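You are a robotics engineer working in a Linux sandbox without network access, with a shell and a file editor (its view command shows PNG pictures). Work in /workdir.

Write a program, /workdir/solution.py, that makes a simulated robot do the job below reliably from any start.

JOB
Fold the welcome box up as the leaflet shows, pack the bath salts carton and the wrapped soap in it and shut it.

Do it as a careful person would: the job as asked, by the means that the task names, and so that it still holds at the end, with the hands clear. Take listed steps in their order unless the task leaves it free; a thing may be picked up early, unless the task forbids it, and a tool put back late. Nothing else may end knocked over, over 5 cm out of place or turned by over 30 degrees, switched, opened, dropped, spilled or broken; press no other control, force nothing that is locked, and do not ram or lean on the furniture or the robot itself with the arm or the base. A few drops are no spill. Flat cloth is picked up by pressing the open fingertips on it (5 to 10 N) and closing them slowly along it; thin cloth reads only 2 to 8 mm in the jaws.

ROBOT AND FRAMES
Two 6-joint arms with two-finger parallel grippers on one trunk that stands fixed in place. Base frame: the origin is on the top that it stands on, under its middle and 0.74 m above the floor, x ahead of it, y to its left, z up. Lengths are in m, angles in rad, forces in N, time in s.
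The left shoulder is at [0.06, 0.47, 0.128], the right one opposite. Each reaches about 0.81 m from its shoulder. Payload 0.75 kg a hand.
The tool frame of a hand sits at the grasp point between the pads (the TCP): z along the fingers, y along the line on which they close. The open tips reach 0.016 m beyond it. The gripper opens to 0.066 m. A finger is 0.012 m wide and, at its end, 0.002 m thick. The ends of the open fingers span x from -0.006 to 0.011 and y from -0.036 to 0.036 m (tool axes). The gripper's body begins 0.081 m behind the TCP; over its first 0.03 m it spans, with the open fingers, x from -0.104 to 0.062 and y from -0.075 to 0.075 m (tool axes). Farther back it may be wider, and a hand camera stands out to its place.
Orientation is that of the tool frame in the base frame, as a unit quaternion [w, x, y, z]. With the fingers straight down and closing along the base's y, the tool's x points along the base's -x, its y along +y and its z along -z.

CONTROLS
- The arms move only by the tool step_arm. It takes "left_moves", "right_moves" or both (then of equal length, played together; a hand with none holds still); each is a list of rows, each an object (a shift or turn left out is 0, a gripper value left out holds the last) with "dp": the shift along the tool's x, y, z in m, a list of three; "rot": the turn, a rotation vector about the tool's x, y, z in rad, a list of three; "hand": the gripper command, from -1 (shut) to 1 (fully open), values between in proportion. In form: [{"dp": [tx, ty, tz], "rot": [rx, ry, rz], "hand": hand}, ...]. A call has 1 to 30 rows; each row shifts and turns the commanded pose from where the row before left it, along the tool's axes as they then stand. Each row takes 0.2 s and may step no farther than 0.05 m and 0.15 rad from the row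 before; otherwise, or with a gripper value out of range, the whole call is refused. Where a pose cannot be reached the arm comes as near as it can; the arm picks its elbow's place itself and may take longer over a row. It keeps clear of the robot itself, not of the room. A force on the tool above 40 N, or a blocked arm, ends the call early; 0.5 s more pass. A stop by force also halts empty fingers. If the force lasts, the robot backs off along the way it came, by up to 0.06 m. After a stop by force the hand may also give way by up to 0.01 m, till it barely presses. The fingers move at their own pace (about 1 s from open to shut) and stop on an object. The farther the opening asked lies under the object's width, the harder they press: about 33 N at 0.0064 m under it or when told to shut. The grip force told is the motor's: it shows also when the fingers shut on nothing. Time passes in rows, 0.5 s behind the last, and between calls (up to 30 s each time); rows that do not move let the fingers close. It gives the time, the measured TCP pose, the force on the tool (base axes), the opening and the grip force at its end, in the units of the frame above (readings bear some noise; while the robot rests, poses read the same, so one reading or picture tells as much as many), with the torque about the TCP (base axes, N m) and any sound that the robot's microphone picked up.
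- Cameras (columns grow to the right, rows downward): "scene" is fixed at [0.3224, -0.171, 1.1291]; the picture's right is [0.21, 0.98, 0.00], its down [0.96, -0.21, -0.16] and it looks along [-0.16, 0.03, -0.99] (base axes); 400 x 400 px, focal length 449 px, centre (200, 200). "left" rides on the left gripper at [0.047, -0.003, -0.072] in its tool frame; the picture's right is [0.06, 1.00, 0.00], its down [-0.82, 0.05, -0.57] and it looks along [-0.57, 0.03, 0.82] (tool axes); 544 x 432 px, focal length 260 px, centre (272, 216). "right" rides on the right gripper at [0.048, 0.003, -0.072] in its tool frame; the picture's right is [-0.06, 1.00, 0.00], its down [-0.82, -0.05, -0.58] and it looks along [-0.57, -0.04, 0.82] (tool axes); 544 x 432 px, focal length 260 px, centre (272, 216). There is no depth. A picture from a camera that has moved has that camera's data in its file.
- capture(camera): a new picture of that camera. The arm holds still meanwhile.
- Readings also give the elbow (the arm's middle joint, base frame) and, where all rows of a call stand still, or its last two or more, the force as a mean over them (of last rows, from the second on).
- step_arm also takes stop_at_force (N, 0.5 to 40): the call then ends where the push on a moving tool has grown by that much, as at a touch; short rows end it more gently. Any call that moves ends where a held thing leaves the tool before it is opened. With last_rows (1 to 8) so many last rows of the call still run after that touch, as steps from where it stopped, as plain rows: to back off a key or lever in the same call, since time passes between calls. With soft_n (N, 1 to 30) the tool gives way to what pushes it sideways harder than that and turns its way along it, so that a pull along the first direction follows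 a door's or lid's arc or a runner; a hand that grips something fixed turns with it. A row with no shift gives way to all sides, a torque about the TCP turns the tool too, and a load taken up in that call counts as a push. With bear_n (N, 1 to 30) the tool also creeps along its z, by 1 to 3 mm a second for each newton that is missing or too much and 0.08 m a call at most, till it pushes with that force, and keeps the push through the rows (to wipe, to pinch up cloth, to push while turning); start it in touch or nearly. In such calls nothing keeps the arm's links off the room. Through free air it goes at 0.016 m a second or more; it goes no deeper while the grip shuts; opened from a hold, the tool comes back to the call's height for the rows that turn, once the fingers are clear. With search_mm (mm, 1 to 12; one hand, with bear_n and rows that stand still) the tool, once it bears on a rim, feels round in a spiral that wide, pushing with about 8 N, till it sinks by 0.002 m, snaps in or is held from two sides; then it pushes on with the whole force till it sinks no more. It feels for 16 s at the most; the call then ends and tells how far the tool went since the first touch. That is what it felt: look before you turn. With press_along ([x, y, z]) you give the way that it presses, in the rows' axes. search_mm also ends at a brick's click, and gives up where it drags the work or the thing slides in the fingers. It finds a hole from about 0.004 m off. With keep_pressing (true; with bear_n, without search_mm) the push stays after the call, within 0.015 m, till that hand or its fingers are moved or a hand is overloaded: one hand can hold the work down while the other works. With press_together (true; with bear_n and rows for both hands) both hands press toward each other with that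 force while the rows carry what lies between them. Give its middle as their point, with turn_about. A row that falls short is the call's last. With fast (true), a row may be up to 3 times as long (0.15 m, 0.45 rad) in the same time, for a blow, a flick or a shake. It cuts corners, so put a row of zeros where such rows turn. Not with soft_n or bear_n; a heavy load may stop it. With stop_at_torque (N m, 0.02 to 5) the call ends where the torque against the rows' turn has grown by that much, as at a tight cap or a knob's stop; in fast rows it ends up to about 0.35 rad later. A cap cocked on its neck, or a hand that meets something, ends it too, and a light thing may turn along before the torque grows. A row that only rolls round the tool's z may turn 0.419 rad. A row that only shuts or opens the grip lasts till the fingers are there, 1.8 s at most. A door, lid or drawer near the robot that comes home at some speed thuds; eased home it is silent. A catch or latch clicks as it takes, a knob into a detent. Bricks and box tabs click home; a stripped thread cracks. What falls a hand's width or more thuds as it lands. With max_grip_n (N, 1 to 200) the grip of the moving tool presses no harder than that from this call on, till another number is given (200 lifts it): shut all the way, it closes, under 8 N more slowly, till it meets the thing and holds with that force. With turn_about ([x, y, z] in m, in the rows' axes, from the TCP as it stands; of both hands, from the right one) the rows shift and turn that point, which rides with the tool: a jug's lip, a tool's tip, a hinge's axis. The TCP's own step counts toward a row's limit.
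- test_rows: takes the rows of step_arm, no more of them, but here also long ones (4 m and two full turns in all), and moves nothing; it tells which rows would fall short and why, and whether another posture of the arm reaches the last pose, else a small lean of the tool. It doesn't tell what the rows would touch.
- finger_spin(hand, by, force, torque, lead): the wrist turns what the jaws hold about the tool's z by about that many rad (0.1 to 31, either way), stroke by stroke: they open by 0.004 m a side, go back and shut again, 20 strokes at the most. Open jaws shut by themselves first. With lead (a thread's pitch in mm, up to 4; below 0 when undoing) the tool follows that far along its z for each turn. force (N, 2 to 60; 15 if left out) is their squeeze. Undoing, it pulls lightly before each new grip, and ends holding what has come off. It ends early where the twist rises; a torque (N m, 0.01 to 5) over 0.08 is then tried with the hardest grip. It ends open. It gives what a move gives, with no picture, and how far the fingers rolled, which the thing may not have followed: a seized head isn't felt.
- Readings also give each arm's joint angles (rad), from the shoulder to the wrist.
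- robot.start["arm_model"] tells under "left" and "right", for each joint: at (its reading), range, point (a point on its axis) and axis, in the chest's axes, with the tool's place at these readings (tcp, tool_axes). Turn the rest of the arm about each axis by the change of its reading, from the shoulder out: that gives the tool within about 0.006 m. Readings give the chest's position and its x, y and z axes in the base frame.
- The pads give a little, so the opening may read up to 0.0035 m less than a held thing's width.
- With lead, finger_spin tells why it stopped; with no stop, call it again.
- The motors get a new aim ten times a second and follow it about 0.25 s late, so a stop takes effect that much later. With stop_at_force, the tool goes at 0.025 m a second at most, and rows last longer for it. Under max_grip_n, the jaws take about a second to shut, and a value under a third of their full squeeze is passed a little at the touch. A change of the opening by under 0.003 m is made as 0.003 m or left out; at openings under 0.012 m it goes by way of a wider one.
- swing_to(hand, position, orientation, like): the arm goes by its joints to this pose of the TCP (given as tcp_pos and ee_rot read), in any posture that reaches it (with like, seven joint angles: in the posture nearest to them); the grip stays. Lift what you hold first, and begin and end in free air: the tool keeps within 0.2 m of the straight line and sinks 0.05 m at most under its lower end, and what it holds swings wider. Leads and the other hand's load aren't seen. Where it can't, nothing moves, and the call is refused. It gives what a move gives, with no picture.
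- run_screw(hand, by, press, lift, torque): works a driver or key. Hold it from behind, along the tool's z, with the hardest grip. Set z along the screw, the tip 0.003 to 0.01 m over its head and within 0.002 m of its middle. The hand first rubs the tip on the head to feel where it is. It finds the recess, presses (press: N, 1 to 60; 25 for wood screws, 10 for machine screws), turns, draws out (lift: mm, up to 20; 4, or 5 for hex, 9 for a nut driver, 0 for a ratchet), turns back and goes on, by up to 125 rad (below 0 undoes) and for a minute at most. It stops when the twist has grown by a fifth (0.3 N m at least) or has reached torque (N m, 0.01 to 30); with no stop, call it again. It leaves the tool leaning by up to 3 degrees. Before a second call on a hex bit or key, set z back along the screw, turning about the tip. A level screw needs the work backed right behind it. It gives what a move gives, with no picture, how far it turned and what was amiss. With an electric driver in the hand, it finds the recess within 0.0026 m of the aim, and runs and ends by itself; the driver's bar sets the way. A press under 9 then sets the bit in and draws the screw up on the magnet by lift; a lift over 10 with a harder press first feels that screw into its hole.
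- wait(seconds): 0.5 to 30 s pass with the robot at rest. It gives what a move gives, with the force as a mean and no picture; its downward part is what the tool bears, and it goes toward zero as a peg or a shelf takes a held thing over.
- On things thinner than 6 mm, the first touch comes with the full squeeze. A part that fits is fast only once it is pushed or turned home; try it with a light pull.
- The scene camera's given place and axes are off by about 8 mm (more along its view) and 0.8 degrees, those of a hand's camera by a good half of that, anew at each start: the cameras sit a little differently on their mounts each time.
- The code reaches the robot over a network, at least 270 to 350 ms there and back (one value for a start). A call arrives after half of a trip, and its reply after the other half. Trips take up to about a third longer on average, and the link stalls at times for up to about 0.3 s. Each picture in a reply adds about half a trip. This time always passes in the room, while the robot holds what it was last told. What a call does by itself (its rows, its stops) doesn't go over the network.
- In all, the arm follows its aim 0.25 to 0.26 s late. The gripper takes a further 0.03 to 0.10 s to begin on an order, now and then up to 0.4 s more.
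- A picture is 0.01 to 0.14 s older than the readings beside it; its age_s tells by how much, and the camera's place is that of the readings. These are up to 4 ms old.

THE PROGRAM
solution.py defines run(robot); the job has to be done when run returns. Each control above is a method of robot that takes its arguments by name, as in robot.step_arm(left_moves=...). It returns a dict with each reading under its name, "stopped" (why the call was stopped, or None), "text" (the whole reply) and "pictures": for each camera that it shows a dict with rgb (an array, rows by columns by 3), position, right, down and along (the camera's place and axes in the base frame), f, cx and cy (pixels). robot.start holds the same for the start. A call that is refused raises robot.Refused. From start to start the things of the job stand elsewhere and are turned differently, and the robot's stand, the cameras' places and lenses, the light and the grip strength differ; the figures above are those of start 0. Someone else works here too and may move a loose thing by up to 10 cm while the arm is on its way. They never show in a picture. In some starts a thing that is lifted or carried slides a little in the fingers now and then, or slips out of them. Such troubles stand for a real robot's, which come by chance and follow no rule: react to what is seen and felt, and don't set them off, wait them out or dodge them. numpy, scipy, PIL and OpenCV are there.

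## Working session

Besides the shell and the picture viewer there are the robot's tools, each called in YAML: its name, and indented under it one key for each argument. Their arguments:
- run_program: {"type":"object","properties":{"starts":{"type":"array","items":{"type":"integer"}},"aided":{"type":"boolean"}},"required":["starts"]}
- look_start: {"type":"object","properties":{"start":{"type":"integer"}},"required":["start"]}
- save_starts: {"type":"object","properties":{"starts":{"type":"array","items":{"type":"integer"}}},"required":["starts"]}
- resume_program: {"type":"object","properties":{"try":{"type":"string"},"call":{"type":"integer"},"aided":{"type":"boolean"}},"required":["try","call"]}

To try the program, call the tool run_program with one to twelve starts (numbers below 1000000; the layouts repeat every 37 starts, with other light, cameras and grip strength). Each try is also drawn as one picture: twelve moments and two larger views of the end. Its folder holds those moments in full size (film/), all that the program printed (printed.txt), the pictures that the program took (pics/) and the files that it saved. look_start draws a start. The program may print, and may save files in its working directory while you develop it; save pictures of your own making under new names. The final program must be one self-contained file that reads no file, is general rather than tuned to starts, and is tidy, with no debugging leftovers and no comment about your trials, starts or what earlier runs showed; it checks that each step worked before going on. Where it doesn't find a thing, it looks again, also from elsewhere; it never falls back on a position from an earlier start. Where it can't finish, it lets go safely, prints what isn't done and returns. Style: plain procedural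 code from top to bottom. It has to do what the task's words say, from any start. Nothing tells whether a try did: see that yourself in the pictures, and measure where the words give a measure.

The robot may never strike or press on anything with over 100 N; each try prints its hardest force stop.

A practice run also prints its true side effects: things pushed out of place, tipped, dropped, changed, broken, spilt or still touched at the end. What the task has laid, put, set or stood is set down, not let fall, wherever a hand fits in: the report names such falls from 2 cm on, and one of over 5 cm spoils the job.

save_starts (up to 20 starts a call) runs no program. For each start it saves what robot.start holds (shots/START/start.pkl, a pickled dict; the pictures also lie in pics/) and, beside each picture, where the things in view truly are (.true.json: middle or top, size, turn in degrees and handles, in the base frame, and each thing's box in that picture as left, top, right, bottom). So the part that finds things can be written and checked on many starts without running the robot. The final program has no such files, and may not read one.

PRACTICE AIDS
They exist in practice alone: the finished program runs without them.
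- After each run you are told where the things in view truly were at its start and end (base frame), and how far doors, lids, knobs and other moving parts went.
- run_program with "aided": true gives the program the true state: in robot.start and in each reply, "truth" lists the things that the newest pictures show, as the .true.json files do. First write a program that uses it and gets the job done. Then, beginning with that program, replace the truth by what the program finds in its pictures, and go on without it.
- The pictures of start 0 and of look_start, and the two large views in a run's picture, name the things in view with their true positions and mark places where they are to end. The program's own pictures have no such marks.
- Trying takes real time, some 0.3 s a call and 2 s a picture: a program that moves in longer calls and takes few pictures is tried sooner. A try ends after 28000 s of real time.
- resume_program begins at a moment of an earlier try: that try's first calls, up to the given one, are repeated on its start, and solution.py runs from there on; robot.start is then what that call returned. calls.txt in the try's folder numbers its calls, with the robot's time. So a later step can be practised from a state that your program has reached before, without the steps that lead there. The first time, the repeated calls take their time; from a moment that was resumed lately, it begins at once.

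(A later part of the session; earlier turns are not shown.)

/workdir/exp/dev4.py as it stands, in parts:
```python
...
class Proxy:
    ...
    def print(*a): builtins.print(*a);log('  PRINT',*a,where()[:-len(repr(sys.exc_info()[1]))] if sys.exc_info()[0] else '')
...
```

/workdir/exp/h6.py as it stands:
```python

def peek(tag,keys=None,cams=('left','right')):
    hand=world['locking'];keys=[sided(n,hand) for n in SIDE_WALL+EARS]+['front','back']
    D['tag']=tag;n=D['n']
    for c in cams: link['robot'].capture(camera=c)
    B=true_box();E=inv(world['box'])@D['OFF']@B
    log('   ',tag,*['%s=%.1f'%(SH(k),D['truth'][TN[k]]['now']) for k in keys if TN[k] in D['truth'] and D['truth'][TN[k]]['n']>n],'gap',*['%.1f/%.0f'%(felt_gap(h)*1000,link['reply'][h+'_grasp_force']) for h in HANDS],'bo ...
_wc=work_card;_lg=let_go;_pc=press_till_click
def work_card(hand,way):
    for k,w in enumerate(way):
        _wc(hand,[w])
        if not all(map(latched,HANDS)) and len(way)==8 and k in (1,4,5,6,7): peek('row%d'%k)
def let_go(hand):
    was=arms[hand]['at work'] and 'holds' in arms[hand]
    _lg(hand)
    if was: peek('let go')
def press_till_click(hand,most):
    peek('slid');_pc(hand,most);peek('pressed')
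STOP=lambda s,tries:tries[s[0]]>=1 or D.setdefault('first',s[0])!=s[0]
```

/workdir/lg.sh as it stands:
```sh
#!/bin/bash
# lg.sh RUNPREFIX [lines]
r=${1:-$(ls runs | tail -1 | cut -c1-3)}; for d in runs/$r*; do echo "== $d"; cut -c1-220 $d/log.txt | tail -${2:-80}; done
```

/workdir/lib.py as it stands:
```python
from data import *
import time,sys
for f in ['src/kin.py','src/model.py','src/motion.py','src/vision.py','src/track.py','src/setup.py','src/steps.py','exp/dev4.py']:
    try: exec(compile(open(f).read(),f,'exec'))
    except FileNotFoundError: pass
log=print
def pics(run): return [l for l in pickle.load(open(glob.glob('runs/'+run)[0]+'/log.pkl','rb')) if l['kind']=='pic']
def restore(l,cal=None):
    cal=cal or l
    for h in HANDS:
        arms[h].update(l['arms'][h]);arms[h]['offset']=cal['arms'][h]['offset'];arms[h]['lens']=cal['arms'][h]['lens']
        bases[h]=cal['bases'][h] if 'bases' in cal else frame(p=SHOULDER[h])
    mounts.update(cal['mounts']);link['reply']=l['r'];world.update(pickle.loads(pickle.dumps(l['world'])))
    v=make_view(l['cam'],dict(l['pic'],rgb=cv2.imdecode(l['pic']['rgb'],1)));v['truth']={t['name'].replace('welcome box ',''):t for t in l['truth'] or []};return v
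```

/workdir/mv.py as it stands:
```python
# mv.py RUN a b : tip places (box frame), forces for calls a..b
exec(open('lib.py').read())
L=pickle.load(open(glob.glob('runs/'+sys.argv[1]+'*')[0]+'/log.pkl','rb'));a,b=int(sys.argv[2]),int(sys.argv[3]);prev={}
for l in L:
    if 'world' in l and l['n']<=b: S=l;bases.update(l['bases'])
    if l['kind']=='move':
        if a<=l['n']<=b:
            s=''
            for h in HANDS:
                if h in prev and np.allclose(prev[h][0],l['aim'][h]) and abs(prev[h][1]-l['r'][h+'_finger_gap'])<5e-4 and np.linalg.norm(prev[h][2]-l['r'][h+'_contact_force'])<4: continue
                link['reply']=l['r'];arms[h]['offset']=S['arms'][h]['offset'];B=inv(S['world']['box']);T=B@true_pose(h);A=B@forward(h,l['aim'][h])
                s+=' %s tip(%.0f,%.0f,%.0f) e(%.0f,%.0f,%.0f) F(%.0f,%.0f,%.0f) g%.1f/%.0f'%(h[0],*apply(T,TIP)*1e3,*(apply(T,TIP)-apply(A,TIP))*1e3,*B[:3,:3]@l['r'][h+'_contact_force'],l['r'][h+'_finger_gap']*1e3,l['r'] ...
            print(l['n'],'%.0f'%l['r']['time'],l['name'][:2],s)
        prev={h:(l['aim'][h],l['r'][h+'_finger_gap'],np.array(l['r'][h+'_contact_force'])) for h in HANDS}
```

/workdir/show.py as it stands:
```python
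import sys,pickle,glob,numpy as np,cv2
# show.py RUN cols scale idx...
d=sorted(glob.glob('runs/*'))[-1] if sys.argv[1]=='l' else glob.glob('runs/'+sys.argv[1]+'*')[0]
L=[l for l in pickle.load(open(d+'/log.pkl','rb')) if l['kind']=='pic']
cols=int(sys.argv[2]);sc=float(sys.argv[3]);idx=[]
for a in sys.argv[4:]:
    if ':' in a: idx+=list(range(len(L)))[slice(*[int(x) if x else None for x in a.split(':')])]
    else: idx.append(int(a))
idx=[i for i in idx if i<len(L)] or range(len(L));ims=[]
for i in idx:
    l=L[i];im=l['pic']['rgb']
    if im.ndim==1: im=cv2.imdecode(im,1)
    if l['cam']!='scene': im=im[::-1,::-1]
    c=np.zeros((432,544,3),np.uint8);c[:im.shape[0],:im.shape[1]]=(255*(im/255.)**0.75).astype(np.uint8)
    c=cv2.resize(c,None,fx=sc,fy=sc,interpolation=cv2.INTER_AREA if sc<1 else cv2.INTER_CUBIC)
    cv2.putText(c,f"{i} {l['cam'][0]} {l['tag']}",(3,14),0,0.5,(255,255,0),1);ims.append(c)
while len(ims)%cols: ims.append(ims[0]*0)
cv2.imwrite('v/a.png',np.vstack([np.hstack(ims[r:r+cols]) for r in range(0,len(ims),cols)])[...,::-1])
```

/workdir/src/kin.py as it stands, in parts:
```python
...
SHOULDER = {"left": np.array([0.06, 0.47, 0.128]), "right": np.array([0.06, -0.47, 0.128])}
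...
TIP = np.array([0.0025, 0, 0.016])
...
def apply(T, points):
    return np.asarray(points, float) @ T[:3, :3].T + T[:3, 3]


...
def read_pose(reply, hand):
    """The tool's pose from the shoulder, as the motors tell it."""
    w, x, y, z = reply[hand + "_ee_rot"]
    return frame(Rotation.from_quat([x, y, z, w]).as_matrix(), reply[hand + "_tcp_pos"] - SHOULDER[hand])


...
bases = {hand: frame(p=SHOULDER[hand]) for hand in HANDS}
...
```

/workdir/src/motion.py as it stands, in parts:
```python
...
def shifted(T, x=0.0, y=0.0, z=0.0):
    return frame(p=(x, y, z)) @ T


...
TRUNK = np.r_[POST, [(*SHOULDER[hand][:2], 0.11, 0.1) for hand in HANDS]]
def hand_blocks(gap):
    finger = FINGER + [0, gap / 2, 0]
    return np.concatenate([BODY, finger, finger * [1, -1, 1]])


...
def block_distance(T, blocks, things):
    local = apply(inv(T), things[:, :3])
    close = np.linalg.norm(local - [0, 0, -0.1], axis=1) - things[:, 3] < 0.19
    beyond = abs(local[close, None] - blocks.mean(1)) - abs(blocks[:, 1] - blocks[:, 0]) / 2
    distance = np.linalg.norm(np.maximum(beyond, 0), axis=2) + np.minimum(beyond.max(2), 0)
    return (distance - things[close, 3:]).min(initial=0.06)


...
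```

resume_program:
  try: "079_start156"
  call: 373
  aided: true

```text
start 156: the program ran to its end; ended at 741 s after 90 calls; force stops 0; side effects: none; picture: runs/080_start156/film.png
truly, at the start (base frame, m): welcome box middle [0.133, -0.23, 0.001], turned -61.0 degrees; bath salts carton middle [0.155, 0.139, 0.009], turned -76.0 degrees; welcome box inside top [0.137, -0.228, 0.002], turned -61.0 degrees; wrapped soap middle [0.292, 0.096, 0.009], turned -1.0 degrees; welcome box right inner wall middle [0.218, -0.384, 0.001], turned to 0.0 degrees (shut 90.0, open 0.0); welcome box right wall top middle [0.204, -0.357, 0.001], turned to 0.0 degrees (shut 90.0, open 0.0); welcome box right outer wall middle [0.189, -0.33, 0.001], turned to -0.0 degrees (shut 90.0, open 0.0); welcome box right back ear middle [0.258, -0.285, 0.001], turned to 0.0 degrees (shut 90.0, open 0.0); guest shampoo miniature middle [0.44, 0.25, 0.028], turned 171.0 degrees; welcome box right front ear middle [0.113, -0.365, 0.001], turned to -0.0 degrees (shut 90.0, open 0.0); welcome box right lid wing middle [0.33, -0.235, 0.001], turned to 0.0 degrees (shut 90.0, open 0.0); welcome box back wall middle [0.208, -0.189, 0.001], turned to -0.0 degrees (shut 90.0, open 0.0); welcome box front wall middle [0.06, -0.271, 0.001], turned to 0.0 degrees (shut 90.0, open 0.0); welcome box lid middle [0.28, -0.149, 0.001], turned to -0.0 degrees (shut 90.0, open 0.0); welcome box tuck flap middle [0.351, -0.11, 0.001], turned to -0.0 degrees (shut 90.0, open 0.0); leaflet middle [0.518, -0.125, 0.133], turned -86.0 degrees
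truly, at the end (base frame, m): welcome box middle [0.165, -0.007, 0.051], turned -89.0 degrees; bath salts carton middle [0.036, 0.259, 0.009], turned -77.0 degrees; wrapped soap middle [0.32, 0.216, 0.009], turned 3.0 degrees; welcome box right front ear middle [0.177, -0.094, 0.094], turned to 81.2 degrees (shut 90.0, open 0.0); welcome box right inner wall middle [0.172, -0.182, 0.053], turned to 1.2 degrees (shut 90.0, open 0.0); welcome box left wall top middle [0.204, 0.115, 0.072], turned to 27.9 degrees (shut 90.0, open 0.0); welcome box left front ear middle [0.173, 0.079, 0.094], turned to 84.3 degrees (shut 90.0, open 0.0); welcome box left inner wall middle [0.216, 0.09, 0.078], turned to 77.6 degrees (shut 90.0, open 0.0); welcome box right wall top middle [0.17, -0.152, 0.052], turned to 1.1 degrees (shut 90.0, open 0.0); welcome box right outer wall middle [0.168, -0.122, 0.051], turned to 2.2 degrees (shut 90.0, open 0.0); welcome box left outer wall middle [0.183, 0.097, 0.061], turned to 51.5 degrees (shut 90.0, open 0.0); welcome box front wall middle [0.163, -0.007, 0.115], turned to 86.1 degrees (shut 90.0, open 0.0); welcome box right back ear middle [0.218, -0.092, 0.027], turned to 84.1 degrees (shut 90.0, open 0.0); welcome box left back ear middle [0.214, 0.079, 0.027], turned to 85.0 degrees (shut 90.0, open 0.0); guest shampoo miniature middle [0.44, 0.25, 0.028], turned 171.0 degrees; welcome box left lid wing middle [0.302, 0.094, 0.002], turned to -1.1 degrees (shut 90.0, open 0.0)
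truly, parts that move: welcome box right inner wall turns from 90 (shut) to 0 (open) degrees: 0 at the start, -6.8 to 1.2 on the way, 1.2 at the end; welcome box right wall top turns from 90 (shut) to 0 (open) degrees: 0 at the start, -7.5 to 1.8 on the way, 1.1 at the end; welcome box right outer wall turns from 90 (shut) to 0 (open) degrees: -0 at the start, -19.7 to 14.5 on the way, 2.2 at the end; welcome box right back ear turns from 90 (shut) to 0 (open) degrees: 0 at the start, -0.5 to 147.2 on the way, 84.1 at the end; welcome box right front ear turns from 90 (shut) to 0 (open) degrees: -0 at the start, -40.1 to 144.1 on the way, 81.2 at the end; welcome box right lid wing turns from 90 (shut) to 0 (open) degrees: 0 at the start, 0 to 0.7 on the way, 0.6 at the end; welcome box back wall turns from 90 (shut) to 0 (open) degrees: -0 at the start, -0.6 to 140.6 on the way, 65.4 at the end; welcome box front wall turns from 90 (shut) to 0 (open) degrees: 0 at the start, -23.7 to 156.1 on the way, 86.1 at the end
```

```bash
cd /workdir && ./lg.sh 080 60
```

```text
== runs/080_start156
374 #0 side wall- left t=623 cpu=1 p0
412     row1 o-=90.4 r-=11.0 i-=100.4 F=85.6 B=87.9 gap 54.6/0 1.1/24 box(-1,0,-0) p4
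414   ! ['stopped in row 2 (left hand): the held thing left the tool; the commanded pose is now the ']
418     row4 o-=90.4 r-=17.2 i-=139.9 F=85.9 B=87.4 gap 23.1/2 1.1/24 box(-3,0,-1) p6
421     row5 o-=90.4 r-=33.4 i-=133.1 F=85.9 B=87.2 gap 16.3/1 1.1/24 box(-2,0,-1) p8
422   ! ['stopped in row 1 (left hand): the held thing left the tool; the commanded pose is now the ']
425     row6 o-=90.5 r-=45.5 i-=129.6 F=86.0 B=87.2 gap 9.9/4 1.1/24 box(0,0,-0) p10
428     row7 o-=90.4 r-=54.2 i-=125.3 F=86.1 B=87.3 gap 5.7/6 1.1/24 box(-1,0,-0) p12
432     let go o-=90.4 r-=54.5 i-=125.0 be-=90.0 F=86.1 B=87.3 gap 5.7/6 31.9/0 box(-1,0,-0) p14
435     slid o-=90.4 r-=55.2 i-=124.3 be-=90.0 F=86.1 B=87.3 gap 6.2/7 31.9/0 box(2,1,-0) p16
441     pressed o-=90.4 r-=56.2 i-=123.4 be-=89.9 F=86.1 B=87.3 gap 5.9/6 31.9/0 box(1,1,-0) p18
442   FORCE left [-2.2, 6.4, 13.1]
463 Traceback (most recent call last):
  File "solution.py", line 2064, in run
    main(Counter(S['tries']))
    ~~~~^^^^^^^^^^^^^^^^^^^^^
  File "solution.py", line 2070, in main
    def main(tries): do_job(tries)
                     ~~~~~~^^^^^^^
  File "solution.py", line 1986, in do_job
    views = look(changed)
  File "solution.py", line 2042, in look
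    v=_look(worked,*a,**k);report(v,worked);return v
  File "solution.py", line 1198, in look
    raise Trouble("the box is not in sight")
<run_path>.Trouble: the box is not in sight
```

View /workdir/runs/080_start156/film.png

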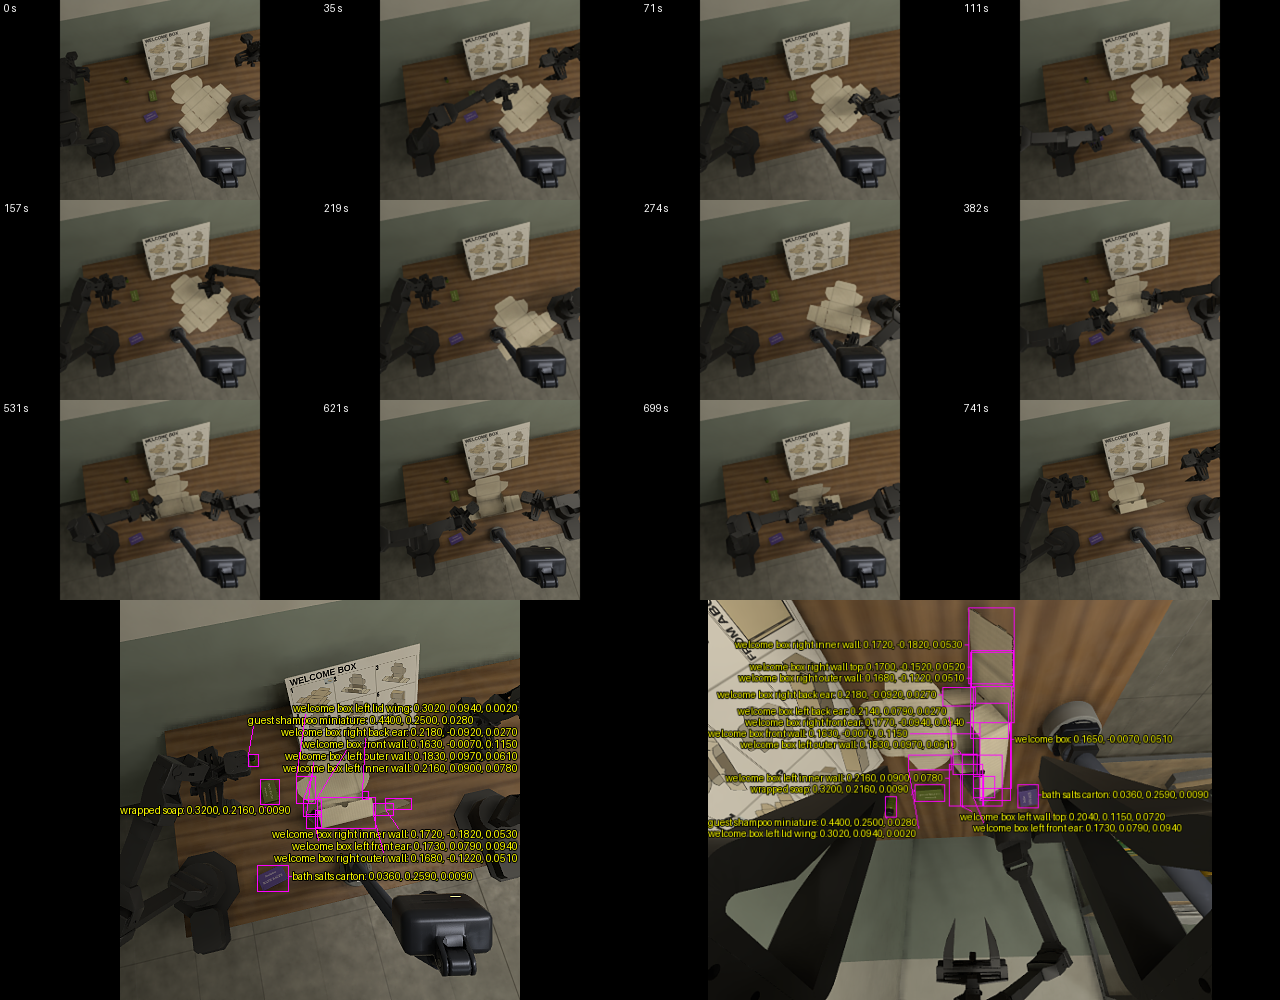

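```bash
cd /workdir && grep -H -E " row[0-9]+ |click" runs/0[456]*/log.txt | grep -v -E "^runs/06[789]" | cut -c6-150 | head -120
```

```text
046_start12/log.txt:23   ! ['heard: click, click']
047_start12/log.txt:44   ! ['heard: click, click']
057_start12/log.txt:370     row10 o+=90 r+=98 i+=10 gap 52.0/0 0.9/30
057_start12/log.txt:372     row11 o+=89 r+=101 i+=25 gap 46.0/0 0.9/30
057_start12/log.txt:374     row12 o+=89 r+=100 i+=46 gap 32.7/0 0.9/30
057_start12/log.txt:376     row13 o+=89 r+=101 i+=61 gap 22.8/1 0.9/30
057_start12/log.txt:378     row14 o+=89 r+=94 i+=72 gap 17.0/4 0.9/30
057_start12/log.txt:381     row15 o+=90 r+=74 i+=103 gap 9.9/0 0.9/30
057_start12/log.txt:383     row16 o+=90 r+=78 i+=102 gap 6.0/8 0.9/30
057_start12/log.txt:384   ! ['heard: click, click']
057_start12/log.txt:425     row10 o-=90 r-=101 i-=10 gap 5.5/30 52.7/0
057_start12/log.txt:427     row11 o-=90 r-=102 i-=26 gap 5.5/30 46.2/1
057_start12/log.txt:429     row12 o-=90 r-=102 i-=47 gap 5.5/30 32.9/1
057_start12/log.txt:431     row13 o-=90 r-=102 i-=60 gap 5.5/30 23.0/0
057_start12/log.txt:433     row14 o-=89 r-=93 i-=74 gap 5.5/30 17.0/3
057_start12/log.txt:436     row15 o-=90 r-=74 i-=104 gap 5.5/30 10.3/0
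057_start12/log.txt:438     row16 o-=90 r-=71 i-=109 gap 5.5/30 5.7/7
057_start12/log.txt:439   ! ['heard: click, click']
060_start1/log.txt:447   ! ['heard: click, click']
060_start1/log.txt:499   ! ['heard: click, click']
060_start2/log.txt:446   ! ['heard: click, click']
060_start2/log.txt:516   ! ['heard: click, click']
061_start13/log.txt:515     row3 o+=78 r+=5 i+=4 fe+=89 be+=89 B=92 gap 2.1/0 0.7/33 box(1,-0,2) p4
061_start13/log.txt:518     row4 o+=88 r+=4 i+=4 fe+=89 be+=90 B=92 gap 28.3/0 0.7/33 box(1,-0,2) p6
061_start13/log.txt:521     row5 o+=90 r+=8 i+=7 fe+=90 be+=90 B=92 gap 54.6/0 0.7/33 box(1,-0,2) p8
061_start13/log.txt:524     row6 o+=90 r+=18 i+=14 fe+=90 be+=90 B=92 gap 54.6/0 0.7/33 box(1,-0,2) p10
061_start13/log.txt:527     row7 o+=90 r+=40 i+=13 fe+=90 be+=90 B=92 gap 54.6/0 0.7/32 box(1,-0,2) p12
061_start13/log.txt:530     row8 o+=90 r+=62 i+=12 fe+=90 be+=90 F=89 B=92 gap 57.4/0 0.7/33 box(1,-0,2) p14
061_start13/log.txt:533     row9 o+=90 r+=69 i+=24 fe+=90 be+=90 F=89 B=92 gap 57.4/0 0.7/33 box(1,-0,2) p16
061_start13/log.txt:536     row10 o+=90 r+=69 i+=40 fe+=90 be+=90 F=89 B=92 gap 53.2/0 0.7/33 box(1,-0,2) p18
061_start13/log.txt:539     row11 o+=90 r+=68 i+=57 fe+=90 be+=90 F=89 B=92 gap 45.8/0 0.7/33 box(1,-0,2) p20
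061_start13/log.txt:542     row12 o+=90 r+=68 i+=79 fe+=90 be+=90 F=89 B=92 gap 31.5/0 0.7/33 box(1,-0,2) p22
061_start13/log.txt:545     row13 o+=90 r+=68 i+=93 fe+=90 be+=90 F=89 B=92 gap 21.7/1 0.7/33 box(0,-1,1) p24
061_start13/log.txt:548     row14 o+=90 r+=67 i+=102 fe+=90 be+=90 F=89 B=92 gap 17.1/0 0.7/33 box(0,-1,1) p26
061_start13/log.txt:551     row15 o+=90 r+=66 i+=109 fe+=90 be+=90 F=89 B=92 gap 10.1/1 0.7/33 box(0,-1,1) p28
061_start13/log.txt:554     row16 o+=90 r+=64 i+=116 fe+=90 be+=90 F=89 B=92 gap 5.9/8 0.7/32 box(1,-1,1) p30
062_start13/log.txt:515     row3 o+=0 fe+=82 be+=88 F=90 B=89 gap 2.4/0 0.7/33 box(13,29,19) p4
062_start13/log.txt:522     row8 o+=0 fe+=82 be+=88 F=90 B=89 gap 57.7/0 0.7/33 box(13,29,19) p6
062_start13/log.txt:525     row9 o+=0 fe+=82 be+=88 F=90 B=89 gap 57.7/0 0.7/33 box(13,29,19) p8
062_start13/log.txt:528     row10 o+=0 fe+=82 be+=88 F=88 B=89 gap 52.8/0 0.7/33 box(14,29,19) p10
062_start13/log.txt:532     row12 o+=0 fe+=82 be+=88 F=81 B=89 gap 35.3/8 0.7/33 box(14,32,21) p12
062_start13/log.txt:535     row13 o+=0 fe+=82 be+=88 F=82 B=89 gap 29.0/19 0.7/33 box(15,35,23) p14
062_start13/log.txt:538     row14 o+=0 fe+=82 be+=88 F=77 B=90 gap 26.2/33 0.7/33 box(15,40,27) p16
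062_start13/log.txt:541     row15 o+=0 fe+=82 be+=88 F=75 B=89 gap 25.5/32 0.7/33 box(16,44,29) p18
062_start13/log.txt:544     row16 o+=0 fe+=82 be+=88 F=72 B=89 gap 24.1/29 0.7/34 box(16,46,31) p20
063_start13/log.txt:524     row12 o+=90 r+=68 i+=78 fe+=90 be+=90 F=90 B=92 gap 31.8/2 0.7/33 box(1,-0,2) p4
063_start13/log.txt:530     row16 o+=90 r+=64 i+=116 fe+=90 be+=90 F=90 B=92 gap 5.9/7 1.0/33 box(1,-0,2) p6
064_start13/log.txt:524     row12 o+=90 r+=72 i+=73 fe+=90 be+=90 F=90 B=91 gap 33.3/0 0.7/33 box(0,-2,1) p4
064_start13/log.txt:530     row16 o+=90 r+=67 i+=113 fe+=90 be+=90 F=90 B=92 gap 5.9/6 1.0/33 box(-0,-3,-0) p6
065_start13/log.txt:523     row0 o+=90 r+=80 i+=12 fe+=90 be+=90 F=90 B=85 gap 57.7/0 0.7/33 box(1,-3,-0) p4
065_start13/log.txt:526     row1 o+=90 r+=96 i+=10 fe+=90 be+=90 F=90 B=85 gap 53.2/0 0.7/32 box(-0,-3,-0) p6
065_start13/log.txt:529     row2 o+=90 r+=99 i+=24 fe+=90 be+=90 F=90 B=85 gap 45.5/0 0.7/33 box(-0,-3,-0) p8
065_start13/log.txt:532     row3 o+=90 r+=98 i+=45 fe+=90 be+=90 F=90 B=85 gap 30.8/0 0.7/33 box(-1,-4,-0) p10
065_start13/log.txt:535     row4 o+=90 r+=99 i+=59 fe+=90 be+=90 F=90 B=85 gap 23.1/0 0.7/34 box(-0,-3,1) p12
065_start13/log.txt:539     row5 o+=89 r+=85 i+=84 fe+=90 be+=89 F=90 B=85 gap 14.3/3 0.7/33 box(-2,-5,-1) p14
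065_start13/log.txt:543     row6 o+=90 r+=74 i+=103 fe+=90 be+=90 F=90 B=85 gap 10.1/0 0.7/33 box(-2,-4,-0) p16
065_start13/log.txt:546     row7 o+=90 r+=74 i+=107 fe+=90 be+=90 F=90 B=85 gap 5.9/7 0.7/33 box(-3,-5,-1) p18
065_start13/log.txt:547   ! ['heard: click, click']
065_start13/log.txt:589     row0 o-=90 r-=80 i-=12 fe-=90 be-=90 F=90 B=88 gap 5.3/33 57.4/0 box(-1,-1,-0) p27
065_start13/log.txt:592     row1 o-=90 r-=97 i-=10 be-=90 F=90 B=88 gap 5.3/33 53.2/0 box(-1,-1,-0) p29
065_start13/log.txt:595     row2 o-=89 r-=101 i-=24 be-=90 F=90 B=88 gap 5.3/34 45.8/0 box(-1,-1,-0) p31
065_start13/log.txt:598     row3 o-=89 r-=101 i-=45 be-=90 F=90 B=88 gap 5.3/33 31.1/0 box(-1,-1,-0) p33
065_start13/log.txt:601     row4 o-=89 r-=101 i-=60 be-=90 F=90 B=88 gap 5.3/33 23.1/0 box(-1,-1,-0) p35
065_start13/log.txt:605     row5 o-=89 r-=84 i-=83 be-=89 F=90 B=88 gap 5.3/33 16.8/0 box(-2,-1,-0) p37
065_start13/log.txt:608     row6 o-=89 r-=78 i-=96 be-=90 F=90 B=88 gap 5.6/33 10.9/3 box(-2,-1,-1) p39
065_start13/log.txt:611     row7 o-=90 r-=74 i-=106 be-=90 F=88 B=88 gap 5.6/32 5.9/14 box(-1,-1,-1) p41
065_start13/log.txt:612   ! ['heard: click, click']
```

```bash
cd /workdir && python3 show.py 080_start156 3 0.9 2 3 4 5 10 11
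```

```text
(no output)
```

View /workdir/v/a.png

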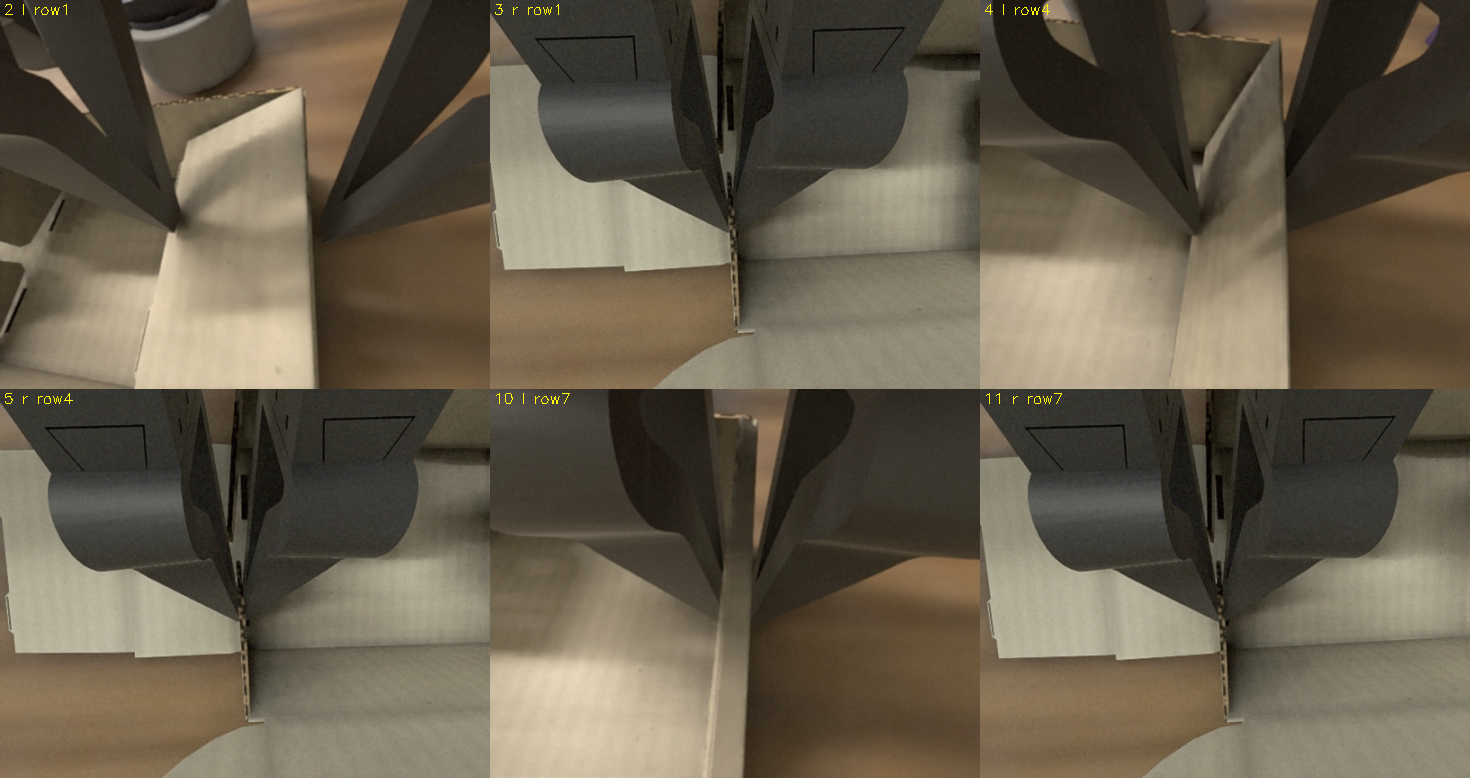

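```bash
cd /workdir && cat it.py; for r in 079_start181 079_start209 079_start224 079_start206; do python3 it.py $r; done
```

```text
exec(open('lib.py').read())
# it.py RUNGLOB: truth vs believed item places at each picture during pack/set-aside steps
for d in sorted(glob.glob('runs/'+sys.argv[1]+'*')):
    L=pickle.load(open(d+'/log.pkl','rb'));last=None;k=0
    for l in L:
        if l['kind']=='step': OFF=l['OFF']
        if l['kind']!='pic': continue
        k+=1
        if 'packed' not in l['tag']: continue
        name=l['tag'][:-7];t=[t for t in l['truth'] if t['name']==name];w=l['world']['items'].get(name)
        print(d[5:],k-1,l['n'],l['cam'],name[:4],'true',(apply(OFF,t[0]['centre'])[:2]*1e3).round() if t else None,round(t[0]['yaw']) if t else '','bel',None if w is None else (flat_pose(w)*[1e3,1e3,57.3]).round())
079_start181 103 546 left bath true [ 15. 184.] 5 bel [ 15. 183.   5.]
079_start181 104 547 scene bath true [ 15. 184.] 5 bel [ 15. 183.   5.]
079_start181 105 558 left bath true [ 10. 126.] 4 bel None
079_start181 106 559 right bath true [ 10. 126.] 4 bel None
079_start181 107 560 scene bath true [ 10. 126.] 4 bel None
079_start181 114 580 left bath true [ 10. 126.] 4 bel [ 11. 125.   5.]
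079_start181 115 581 scene bath true [ 10. 126.] 4 bel [ 11. 125.   5.]
079_start181 116 593 left bath true [196.  20.] 1 bel [197.  18.   0.]
079_start181 117 594 right bath true [196.  20.] 1 bel [197.  18.   0.]
079_start181 118 595 scene bath true [196.  20.] 1 bel [197.  18.   0.]
079_start181 119 601 left wrap true [313. 244.] -140 bel [317. 242.  40.]
079_start181 120 602 scene wrap true [313. 244.] -140 bel [317. 242.  40.]
079_start181 121 614 left wrap true [196. -43.] -179 bel [197. -44.   0.]
079_start181 122 615 right wrap true [196. -43.] -179 bel [197. -44.   0.]
079_start181 123 616 scene wrap true [196. -43.] -179 bel [197. -44.   0.]
079_start209 120 629 left bath true [317. 228.] -156 bel [320. 222.  24.]
079_start209 121 630 scene bath true [317. 228.] -156 bel [320. 222.  24.]
079_start209 122 641 left bath true [390. 198.] -156 bel None
079_start209 123 642 right bath true [390. 198.] -156 bel None
079_start209 124 643 scene bath true [390. 198.] -156 bel None
079_start209 131 664 left bath true [390. 198.] -156 bel [392. 196.  27.]
079_start209 132 665 scene bath true [390. 198.] -156 bel [392. 196.  27.]
079_start209 133 676 left bath true [200.  33.] -179 bel [200.  32.   0.]
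079_start209 134 677 right bath true [200.  33.] -179 bel [200.  32.   0.]
079_start209 135 678 scene bath true [200.  33.] -179 bel [200.  32.   0.]
079_start209 136 685 left wrap true [252. 314.] -14 bel [253. 311. -13.]
079_start209 137 686 scene wrap true [252. 314.] -14 bel [253. 311. -13.]
079_start209 138 698 left wrap true [200. -29.] -2 bel [200. -30.   0.]
079_start209 139 699 right wrap true [200. -29.] -2 bel [200. -30.   0.]
079_start209 140 700 scene wrap true [200. -29.] -2 bel [200. -30.   0.]
079_start224 107 585 left bath true [320. 224.] 128 bel [319. 225. -50.]
079_start224 108 586 scene bath true [320. 224.] 128 bel [319. 225. -50.]
079_start224 109 599 left bath true [190.  18.] -1 bel [192.  17. 180.]
079_start224 110 600 right bath true [190.  18.] -1 bel [192.  17. 180.]
079_start224 111 601 scene bath true [190.  18.] -1 bel [192.  17. 180.]
079_start224 112 607 left wrap true [238. 321.] 8 bel [239. 321.   8.]
079_start224 113 608 scene wrap true [238. 321.] 8 bel [239. 321.   8.]
079_start224 114 617 left wrap true [232. 395.] 7 bel None
079_start224 115 618 right wrap true [232. 395.] 7 bel None
079_start224 116 619 scene wrap true [232. 395.] 7 bel None
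079_start224 123 640 left wrap true [232. 395.] 7 bel [233. 391.   0.]
079_start224 124 641 scene wrap true [232. 395.] 7 bel [233. 391.   0.]
079_start224 125 653 left wrap true [193. -43.] -180 bel [192. -45. 180.]
079_start224 126 654 right wrap true [193. -43.] -180 bel [192. -45. 180.]
079_start224 127 655 scene wrap true [193. -43.] -180 bel [192. -45. 180.]
079_start206 92 489 left bath true [211. 310.] 125 bel [213. 311. -57.]
079_start206 93 490 scene bath true [211. 310.] 125 bel [213. 311. -57.]
079_start206 94 505 left bath true [190.  21.] 0 bel [192.  22. 180.]
079_start206 95 506 right bath true [190.  21.] 0 bel [192.  22. 180.]
079_start206 96 507 scene bath true [190.  21.] 0 bel [192.  22. 180.]
079_start206 97 513 left wrap true [328. 242.] -42 bel [329. 241. -42.]
079_start206 98 514 scene wrap true [328. 242.] -42 bel [329. 241. -42.]
079_start206 99 523 left wrap true [329. 232.] -58 bel None
079_start206 100 524 right wrap true [329. 232.] -58 bel None
079_start206 101 525 scene wrap true [329. 232.] -58 bel None
079_start206 108 545 left wrap true [329. 232.] -58 bel [329. 231. -57.]
079_start206 109 546 scene wrap true [329. 232.] -58 bel [329. 231. -57.]
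079_start206 110 559 left wrap true [188. -40.] -180 bel [192. -40. 180.]
079_start206 111 560 right wrap true [188. -40.] -180 bel [192. -40. 180.]
079_start206 112 561 scene wrap true [188. -40.] -180 bel [192. -40. 180.]
```

```bash
cd /workdir && python3 mv.py 079_start181 538 552; python3 mv.py 079_start209 622 635;  python3 mv.py 079_start224 600 613; python3 mv.py 079_start207 232 245; python3 mv.py 079_start224 258 271
```

```text
541 855 sw  l tip(-207,-7,266) e(0,-0,-1) F(0,0,-1) g65.5/0
542 856 sw  l tip(-273,29,328) e(0,0,-1) F(1,0,-2) g65.5/0
543 858 sw  r tip(193,-11,264) e(-0,0,-1) F(0,0,-2) g65.9/0
544 860 sw  r tip(251,28,328) e(0,0,-1) F(0,1,-2) g65.9/0
545 863 sw  l tip(-195,-182,75) e(0,0,0) F(0,-1,1) g65.5/0
548 866 st  l tip(-191,-179,16) e(5,0,11) F(-11,2,32) g64.0/0
549 868 st  l tip(-185,-178,16) e(11,1,11) F(2,1,22) g46.0/3
550 869 st  l tip(-189,-179,16) e(7,-0,11) F(-6,-0,32) g65.1/0
551 870 st  l tip(-196,-191,58) e(-1,-1,-1) F(0,1,-2) g65.9/0
552 872 sw  l tip(-218,-183,107) e(-0,-1,-1) F(2,0,0) g65.9/0
624 1001 sw  l tip(-198,-11,266) e(0,0,-0) F(1,0,-1) g65.9/0
625 1003 sw  l tip(-257,25,329) e(0,0,-1) F(1,0,-2) g65.9/0
626 1004 sw  r tip(201,-10,267) e(-0,0,-1) F(-1,0,-2) g65.9/0
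627 1006 sw  r tip(263,22,330) e(-0,-0,-1) F(1,-1,-2) g65.9/0
628 1010 sw  l tip(-217,119,75) e(-0,-0,0) F(-0,0,1) g65.9/0
631 1013 st  l tip(-224,118,5) e(-2,-2,0) F(0,-1,1) g65.9/0
632 1014 st  l tip(-224,118,4) e(-2,-1,-1) F(1,-1,1) g44.9/0
633 1016 st  l tip(-224,119,4) e(-3,-1,-1) F(0,-1,2) g65.9/0
634 1017 st  l tip(-219,118,60) e(0,3,1) F(1,0,-2) g65.9/0
635 1018 sw  l tip(-242,94,112) e(-1,-1,-1) F(2,2,-0) g65.9/0
602 1020 sw  l tip(-205,-5,266) e(0,1,-1) F(0,1,-2) g65.9/0
603 1022 sw  l tip(-273,30,329) e(1,0,-0) F(0,-1,-2) g65.9/0
604 1023 sw  r tip(191,-9,265) e(-1,0,-1) F(-0,-1,-2) g65.8/0
605 1025 sw  r tip(246,34,329) e(-0,0,-1) F(-0,-0,-2) g65.8/0
606 1028 sw  l tip(-333,44,75) e(-0,0,0) F(0,0,1) g65.9/0
609 1032 st  l tip(-335,42,7) e(-0,-1,2) F(1,-1,2) g65.9/0
610 1033 st  l tip(-335,42,5) e(-1,-1,0) F(-1,-1,1) g43.0/0
611 1034 st  l tip(-336,41,5) e(-1,-1,-0) F(0,-1,2) g65.9/0
612 1036 st  l tip(-334,34,58) e(-1,2,-0) F(-1,0,-2) g65.9/0
613 1038 sw  l tip(-226,-0,133) e(1,-1,0) F(-2,-0,-1) g65.9/0
232 414 st  r tip(121,3,13) e(1,1,0) F(-0,0,1) g2.7/0
233 416 st  r tip(120,3,8) e(0,1,0) F(-2,0,2) g2.7/0
234 417 st  r tip(120,3,7) e(0,1,0) F(-2,0,2) g2.7/0
235 418 st  r tip(120,3,6) e(0,1,0) F(-1,1,2) g2.7/0
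236 419 st  r tip(120,4,5) e(1,2,1) F(-0,-1,3) g2.7/0
237 420 st  r tip(120,4,5) e(1,2,1) F(-1,0,4) g2.7/0
238 422 st  r tip(120,4,5) e(0,2,2) F(1,-0,7) g2.7/0
239 423 st  r tip(120,5,5) e(-0,2,2) F(1,-0,11) g2.7/0
240 425 st  l tip(-148,-85,211) e(-0,0,-4) F(1,-0,1) g2.4/0
241 427 sw  l tip(-96,-58,142) e(-1,-0,-1) F(1,-1,1) g2.4/0
242 428 sw  l tip(-65,-117,51) e(0,1,-1) F(1,-0,1) g2.4/0
243 430 st  l tip(-42,-104,24) e(-7,-82,-8) F(-2,0,1) g2.4/0
244 431 st  l tip(-75,-123,63) e(1,-0,0) F(2,-0,-1) g2.4/0
245 433 st  r tip(121,3,6) e(1,1,-1) F(0,-1,-2) g2.7/0
258 453 st  r tip(120,2,12) e(-0,-0,-0) F(-1,-1,2) g1.1/0
259 455 st  r tip(119,3,8) e(-1,0,-0) F(-0,1,2) g1.1/0
260 456 st  r tip(120,3,6) e(0,0,-0) F(-1,0,1) g1.1/0
261 457 st  r tip(120,2,5) e(-0,0,-0) F(-0,0,1) g1.1/0
262 458 st  r tip(121,3,5) e(1,0,0) F(0,1,3) g1.1/0
263 459 st  r tip(120,3,4) e(0,0,0) F(2,-1,6) g1.1/0
264 460 st 
265 461 st  r tip(120,3,4) e(0,0,-0) F(1,-1,11) g1.1/0
266 463 st  l tip(-149,-84,211) e(-1,0,-4) F(1,-1,1) g2.7/0 r tip(120,3,4) e(0,0,-0) F(2,-1,15) g1.1/0
267 465 sw  l tip(-97,-57,143) e(-1,0,-1) F(0,-0,2) g2.7/0
268 467 sw  l tip(-66,-117,53) e(-1,0,-0) F(0,-0,2) g2.7/0
269 468 st  l tip(-42,-104,27) e(-7,-82,-5) F(-2,-0,1) g2.7/0
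270 470 st  l tip(-75,-123,64) e(1,0,-2) F(2,-1,-2) g2.7/0
271 471 st  r tip(121,2,7) e(1,-1,-1) F(1,1,-3) g1.1/0
```

```bash
cd /workdir; cat st6.py; grep -h "would meet" runs/079_start207/*.txt | head -3; cat > /tmp/q.py <<'EOF'
exec(open('lib.py').read())
for run,n in (('079_start207',243),('079_start224',269)):
    L=pickle.load(open('runs/'+run+'/log.pkl','rb'))
    for l in L:
        if 'world' in l and l['n']<=n: S=l;bases.update(l['bases'])
        if l['kind']=='move' and l['n'] in (n-1,n):
            T=shifted(read_pose(l['r'],'left'),*SHOULDER['left']);B=hand_blocks(0.002)
            print(run,l['n'],'tip',apply(T,TIP).round(3),'z',T[:3,2].round(2),'x',T[:3,0].round(2),[round(1e3*block_distance(T,B[k:k+1],TRUNK)) for k in range(len(B))])
EOF
python3 /tmp/q.py
```

```text
exec(open('lib.py').read())
P=[];B=[]
for d in sorted(sum([glob.glob('runs/'+a+'*') for a in sys.argv[1:]],[])):
    try: L=pickle.load(open(d+'/log.pkl','rb'))
    except: continue
    tag='';bp={};bb={}
    for l in L:
        if l['kind']=='step': tag=l['tag']
        if l['kind']!='move': continue
        for h in HANDS:
            T=shifted(read_pose(l['r'],h),*SHOULDER[h]);b=hand_blocks(l['r'][h+'_finger_gap'])
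            ds=[block_distance(T,b[i:i+1],POST) for i in range(5)] if np.linalg.norm(T[:2,3])<0.25 else [1];bp[tag]=min(bp.get(tag,(999,)),(round(min(ds)*1e3),int(np.argmin(ds)),d[5:],l['n'],tag))
            tur=np.array([[*SHOULDER[h][:2],z,0] for z in (0.06,0.09,0.12)])
            loc=apply(inv(T),tur[:,:3]);be=abs(loc[:,None]-b.mean(1))-abs(b[:,1]-b[:,0])/2;dd=np.linalg.norm(np.maximum(be,0),axis=2).min(0)
            bb[tag]=min(bb.get(tag,(999,)),(round(dd.min()*1e3),int(dd.argmin()),d[5:],l['n'],tag))
    P+=bp.values();B+=bb.values()
print(*sorted(P)[:14],sep='\n');print();print(*sorted(B)[:10],sep='\n')
243   ! ['left hand out of reach, approached as far as the arm can: row 2 (row 2: the arm would meet']
079_start207 242 tip [0.052 0.051 0.05 ] z [ 0.29 -0.64 -0.71] x [-0.34  0.62 -0.7 ] [50, 60, 60, 35, 60, 25, 31, 38, 47, 60, 18, 19, 20, 22, 33]
079_start207 243 tip [0.064 0.028 0.022] z [ 0.29 -0.64 -0.71] x [-0.33  0.63 -0.71] [40, 51, 45, 15, 47, 18, 18, 21, 29, 40, 10, 5, 1, 0, 7]
079_start224 268 tip [0.049 0.053 0.053] z [ 0.27 -0.64 -0.71] x [-0.25  0.67 -0.7 ] [40, 60, 60, 44, 60, 25, 30, 37, 46, 60, 18, 18, 21, 23, 35]
079_start224 269 tip [0.06  0.03  0.026] z [ 0.27 -0.64 -0.72] x [-0.25  0.67 -0.7 ] [32, 46, 48, 22, 48, 15, 16, 21, 28, 39, 7, 3, 1, 0, 8]
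```

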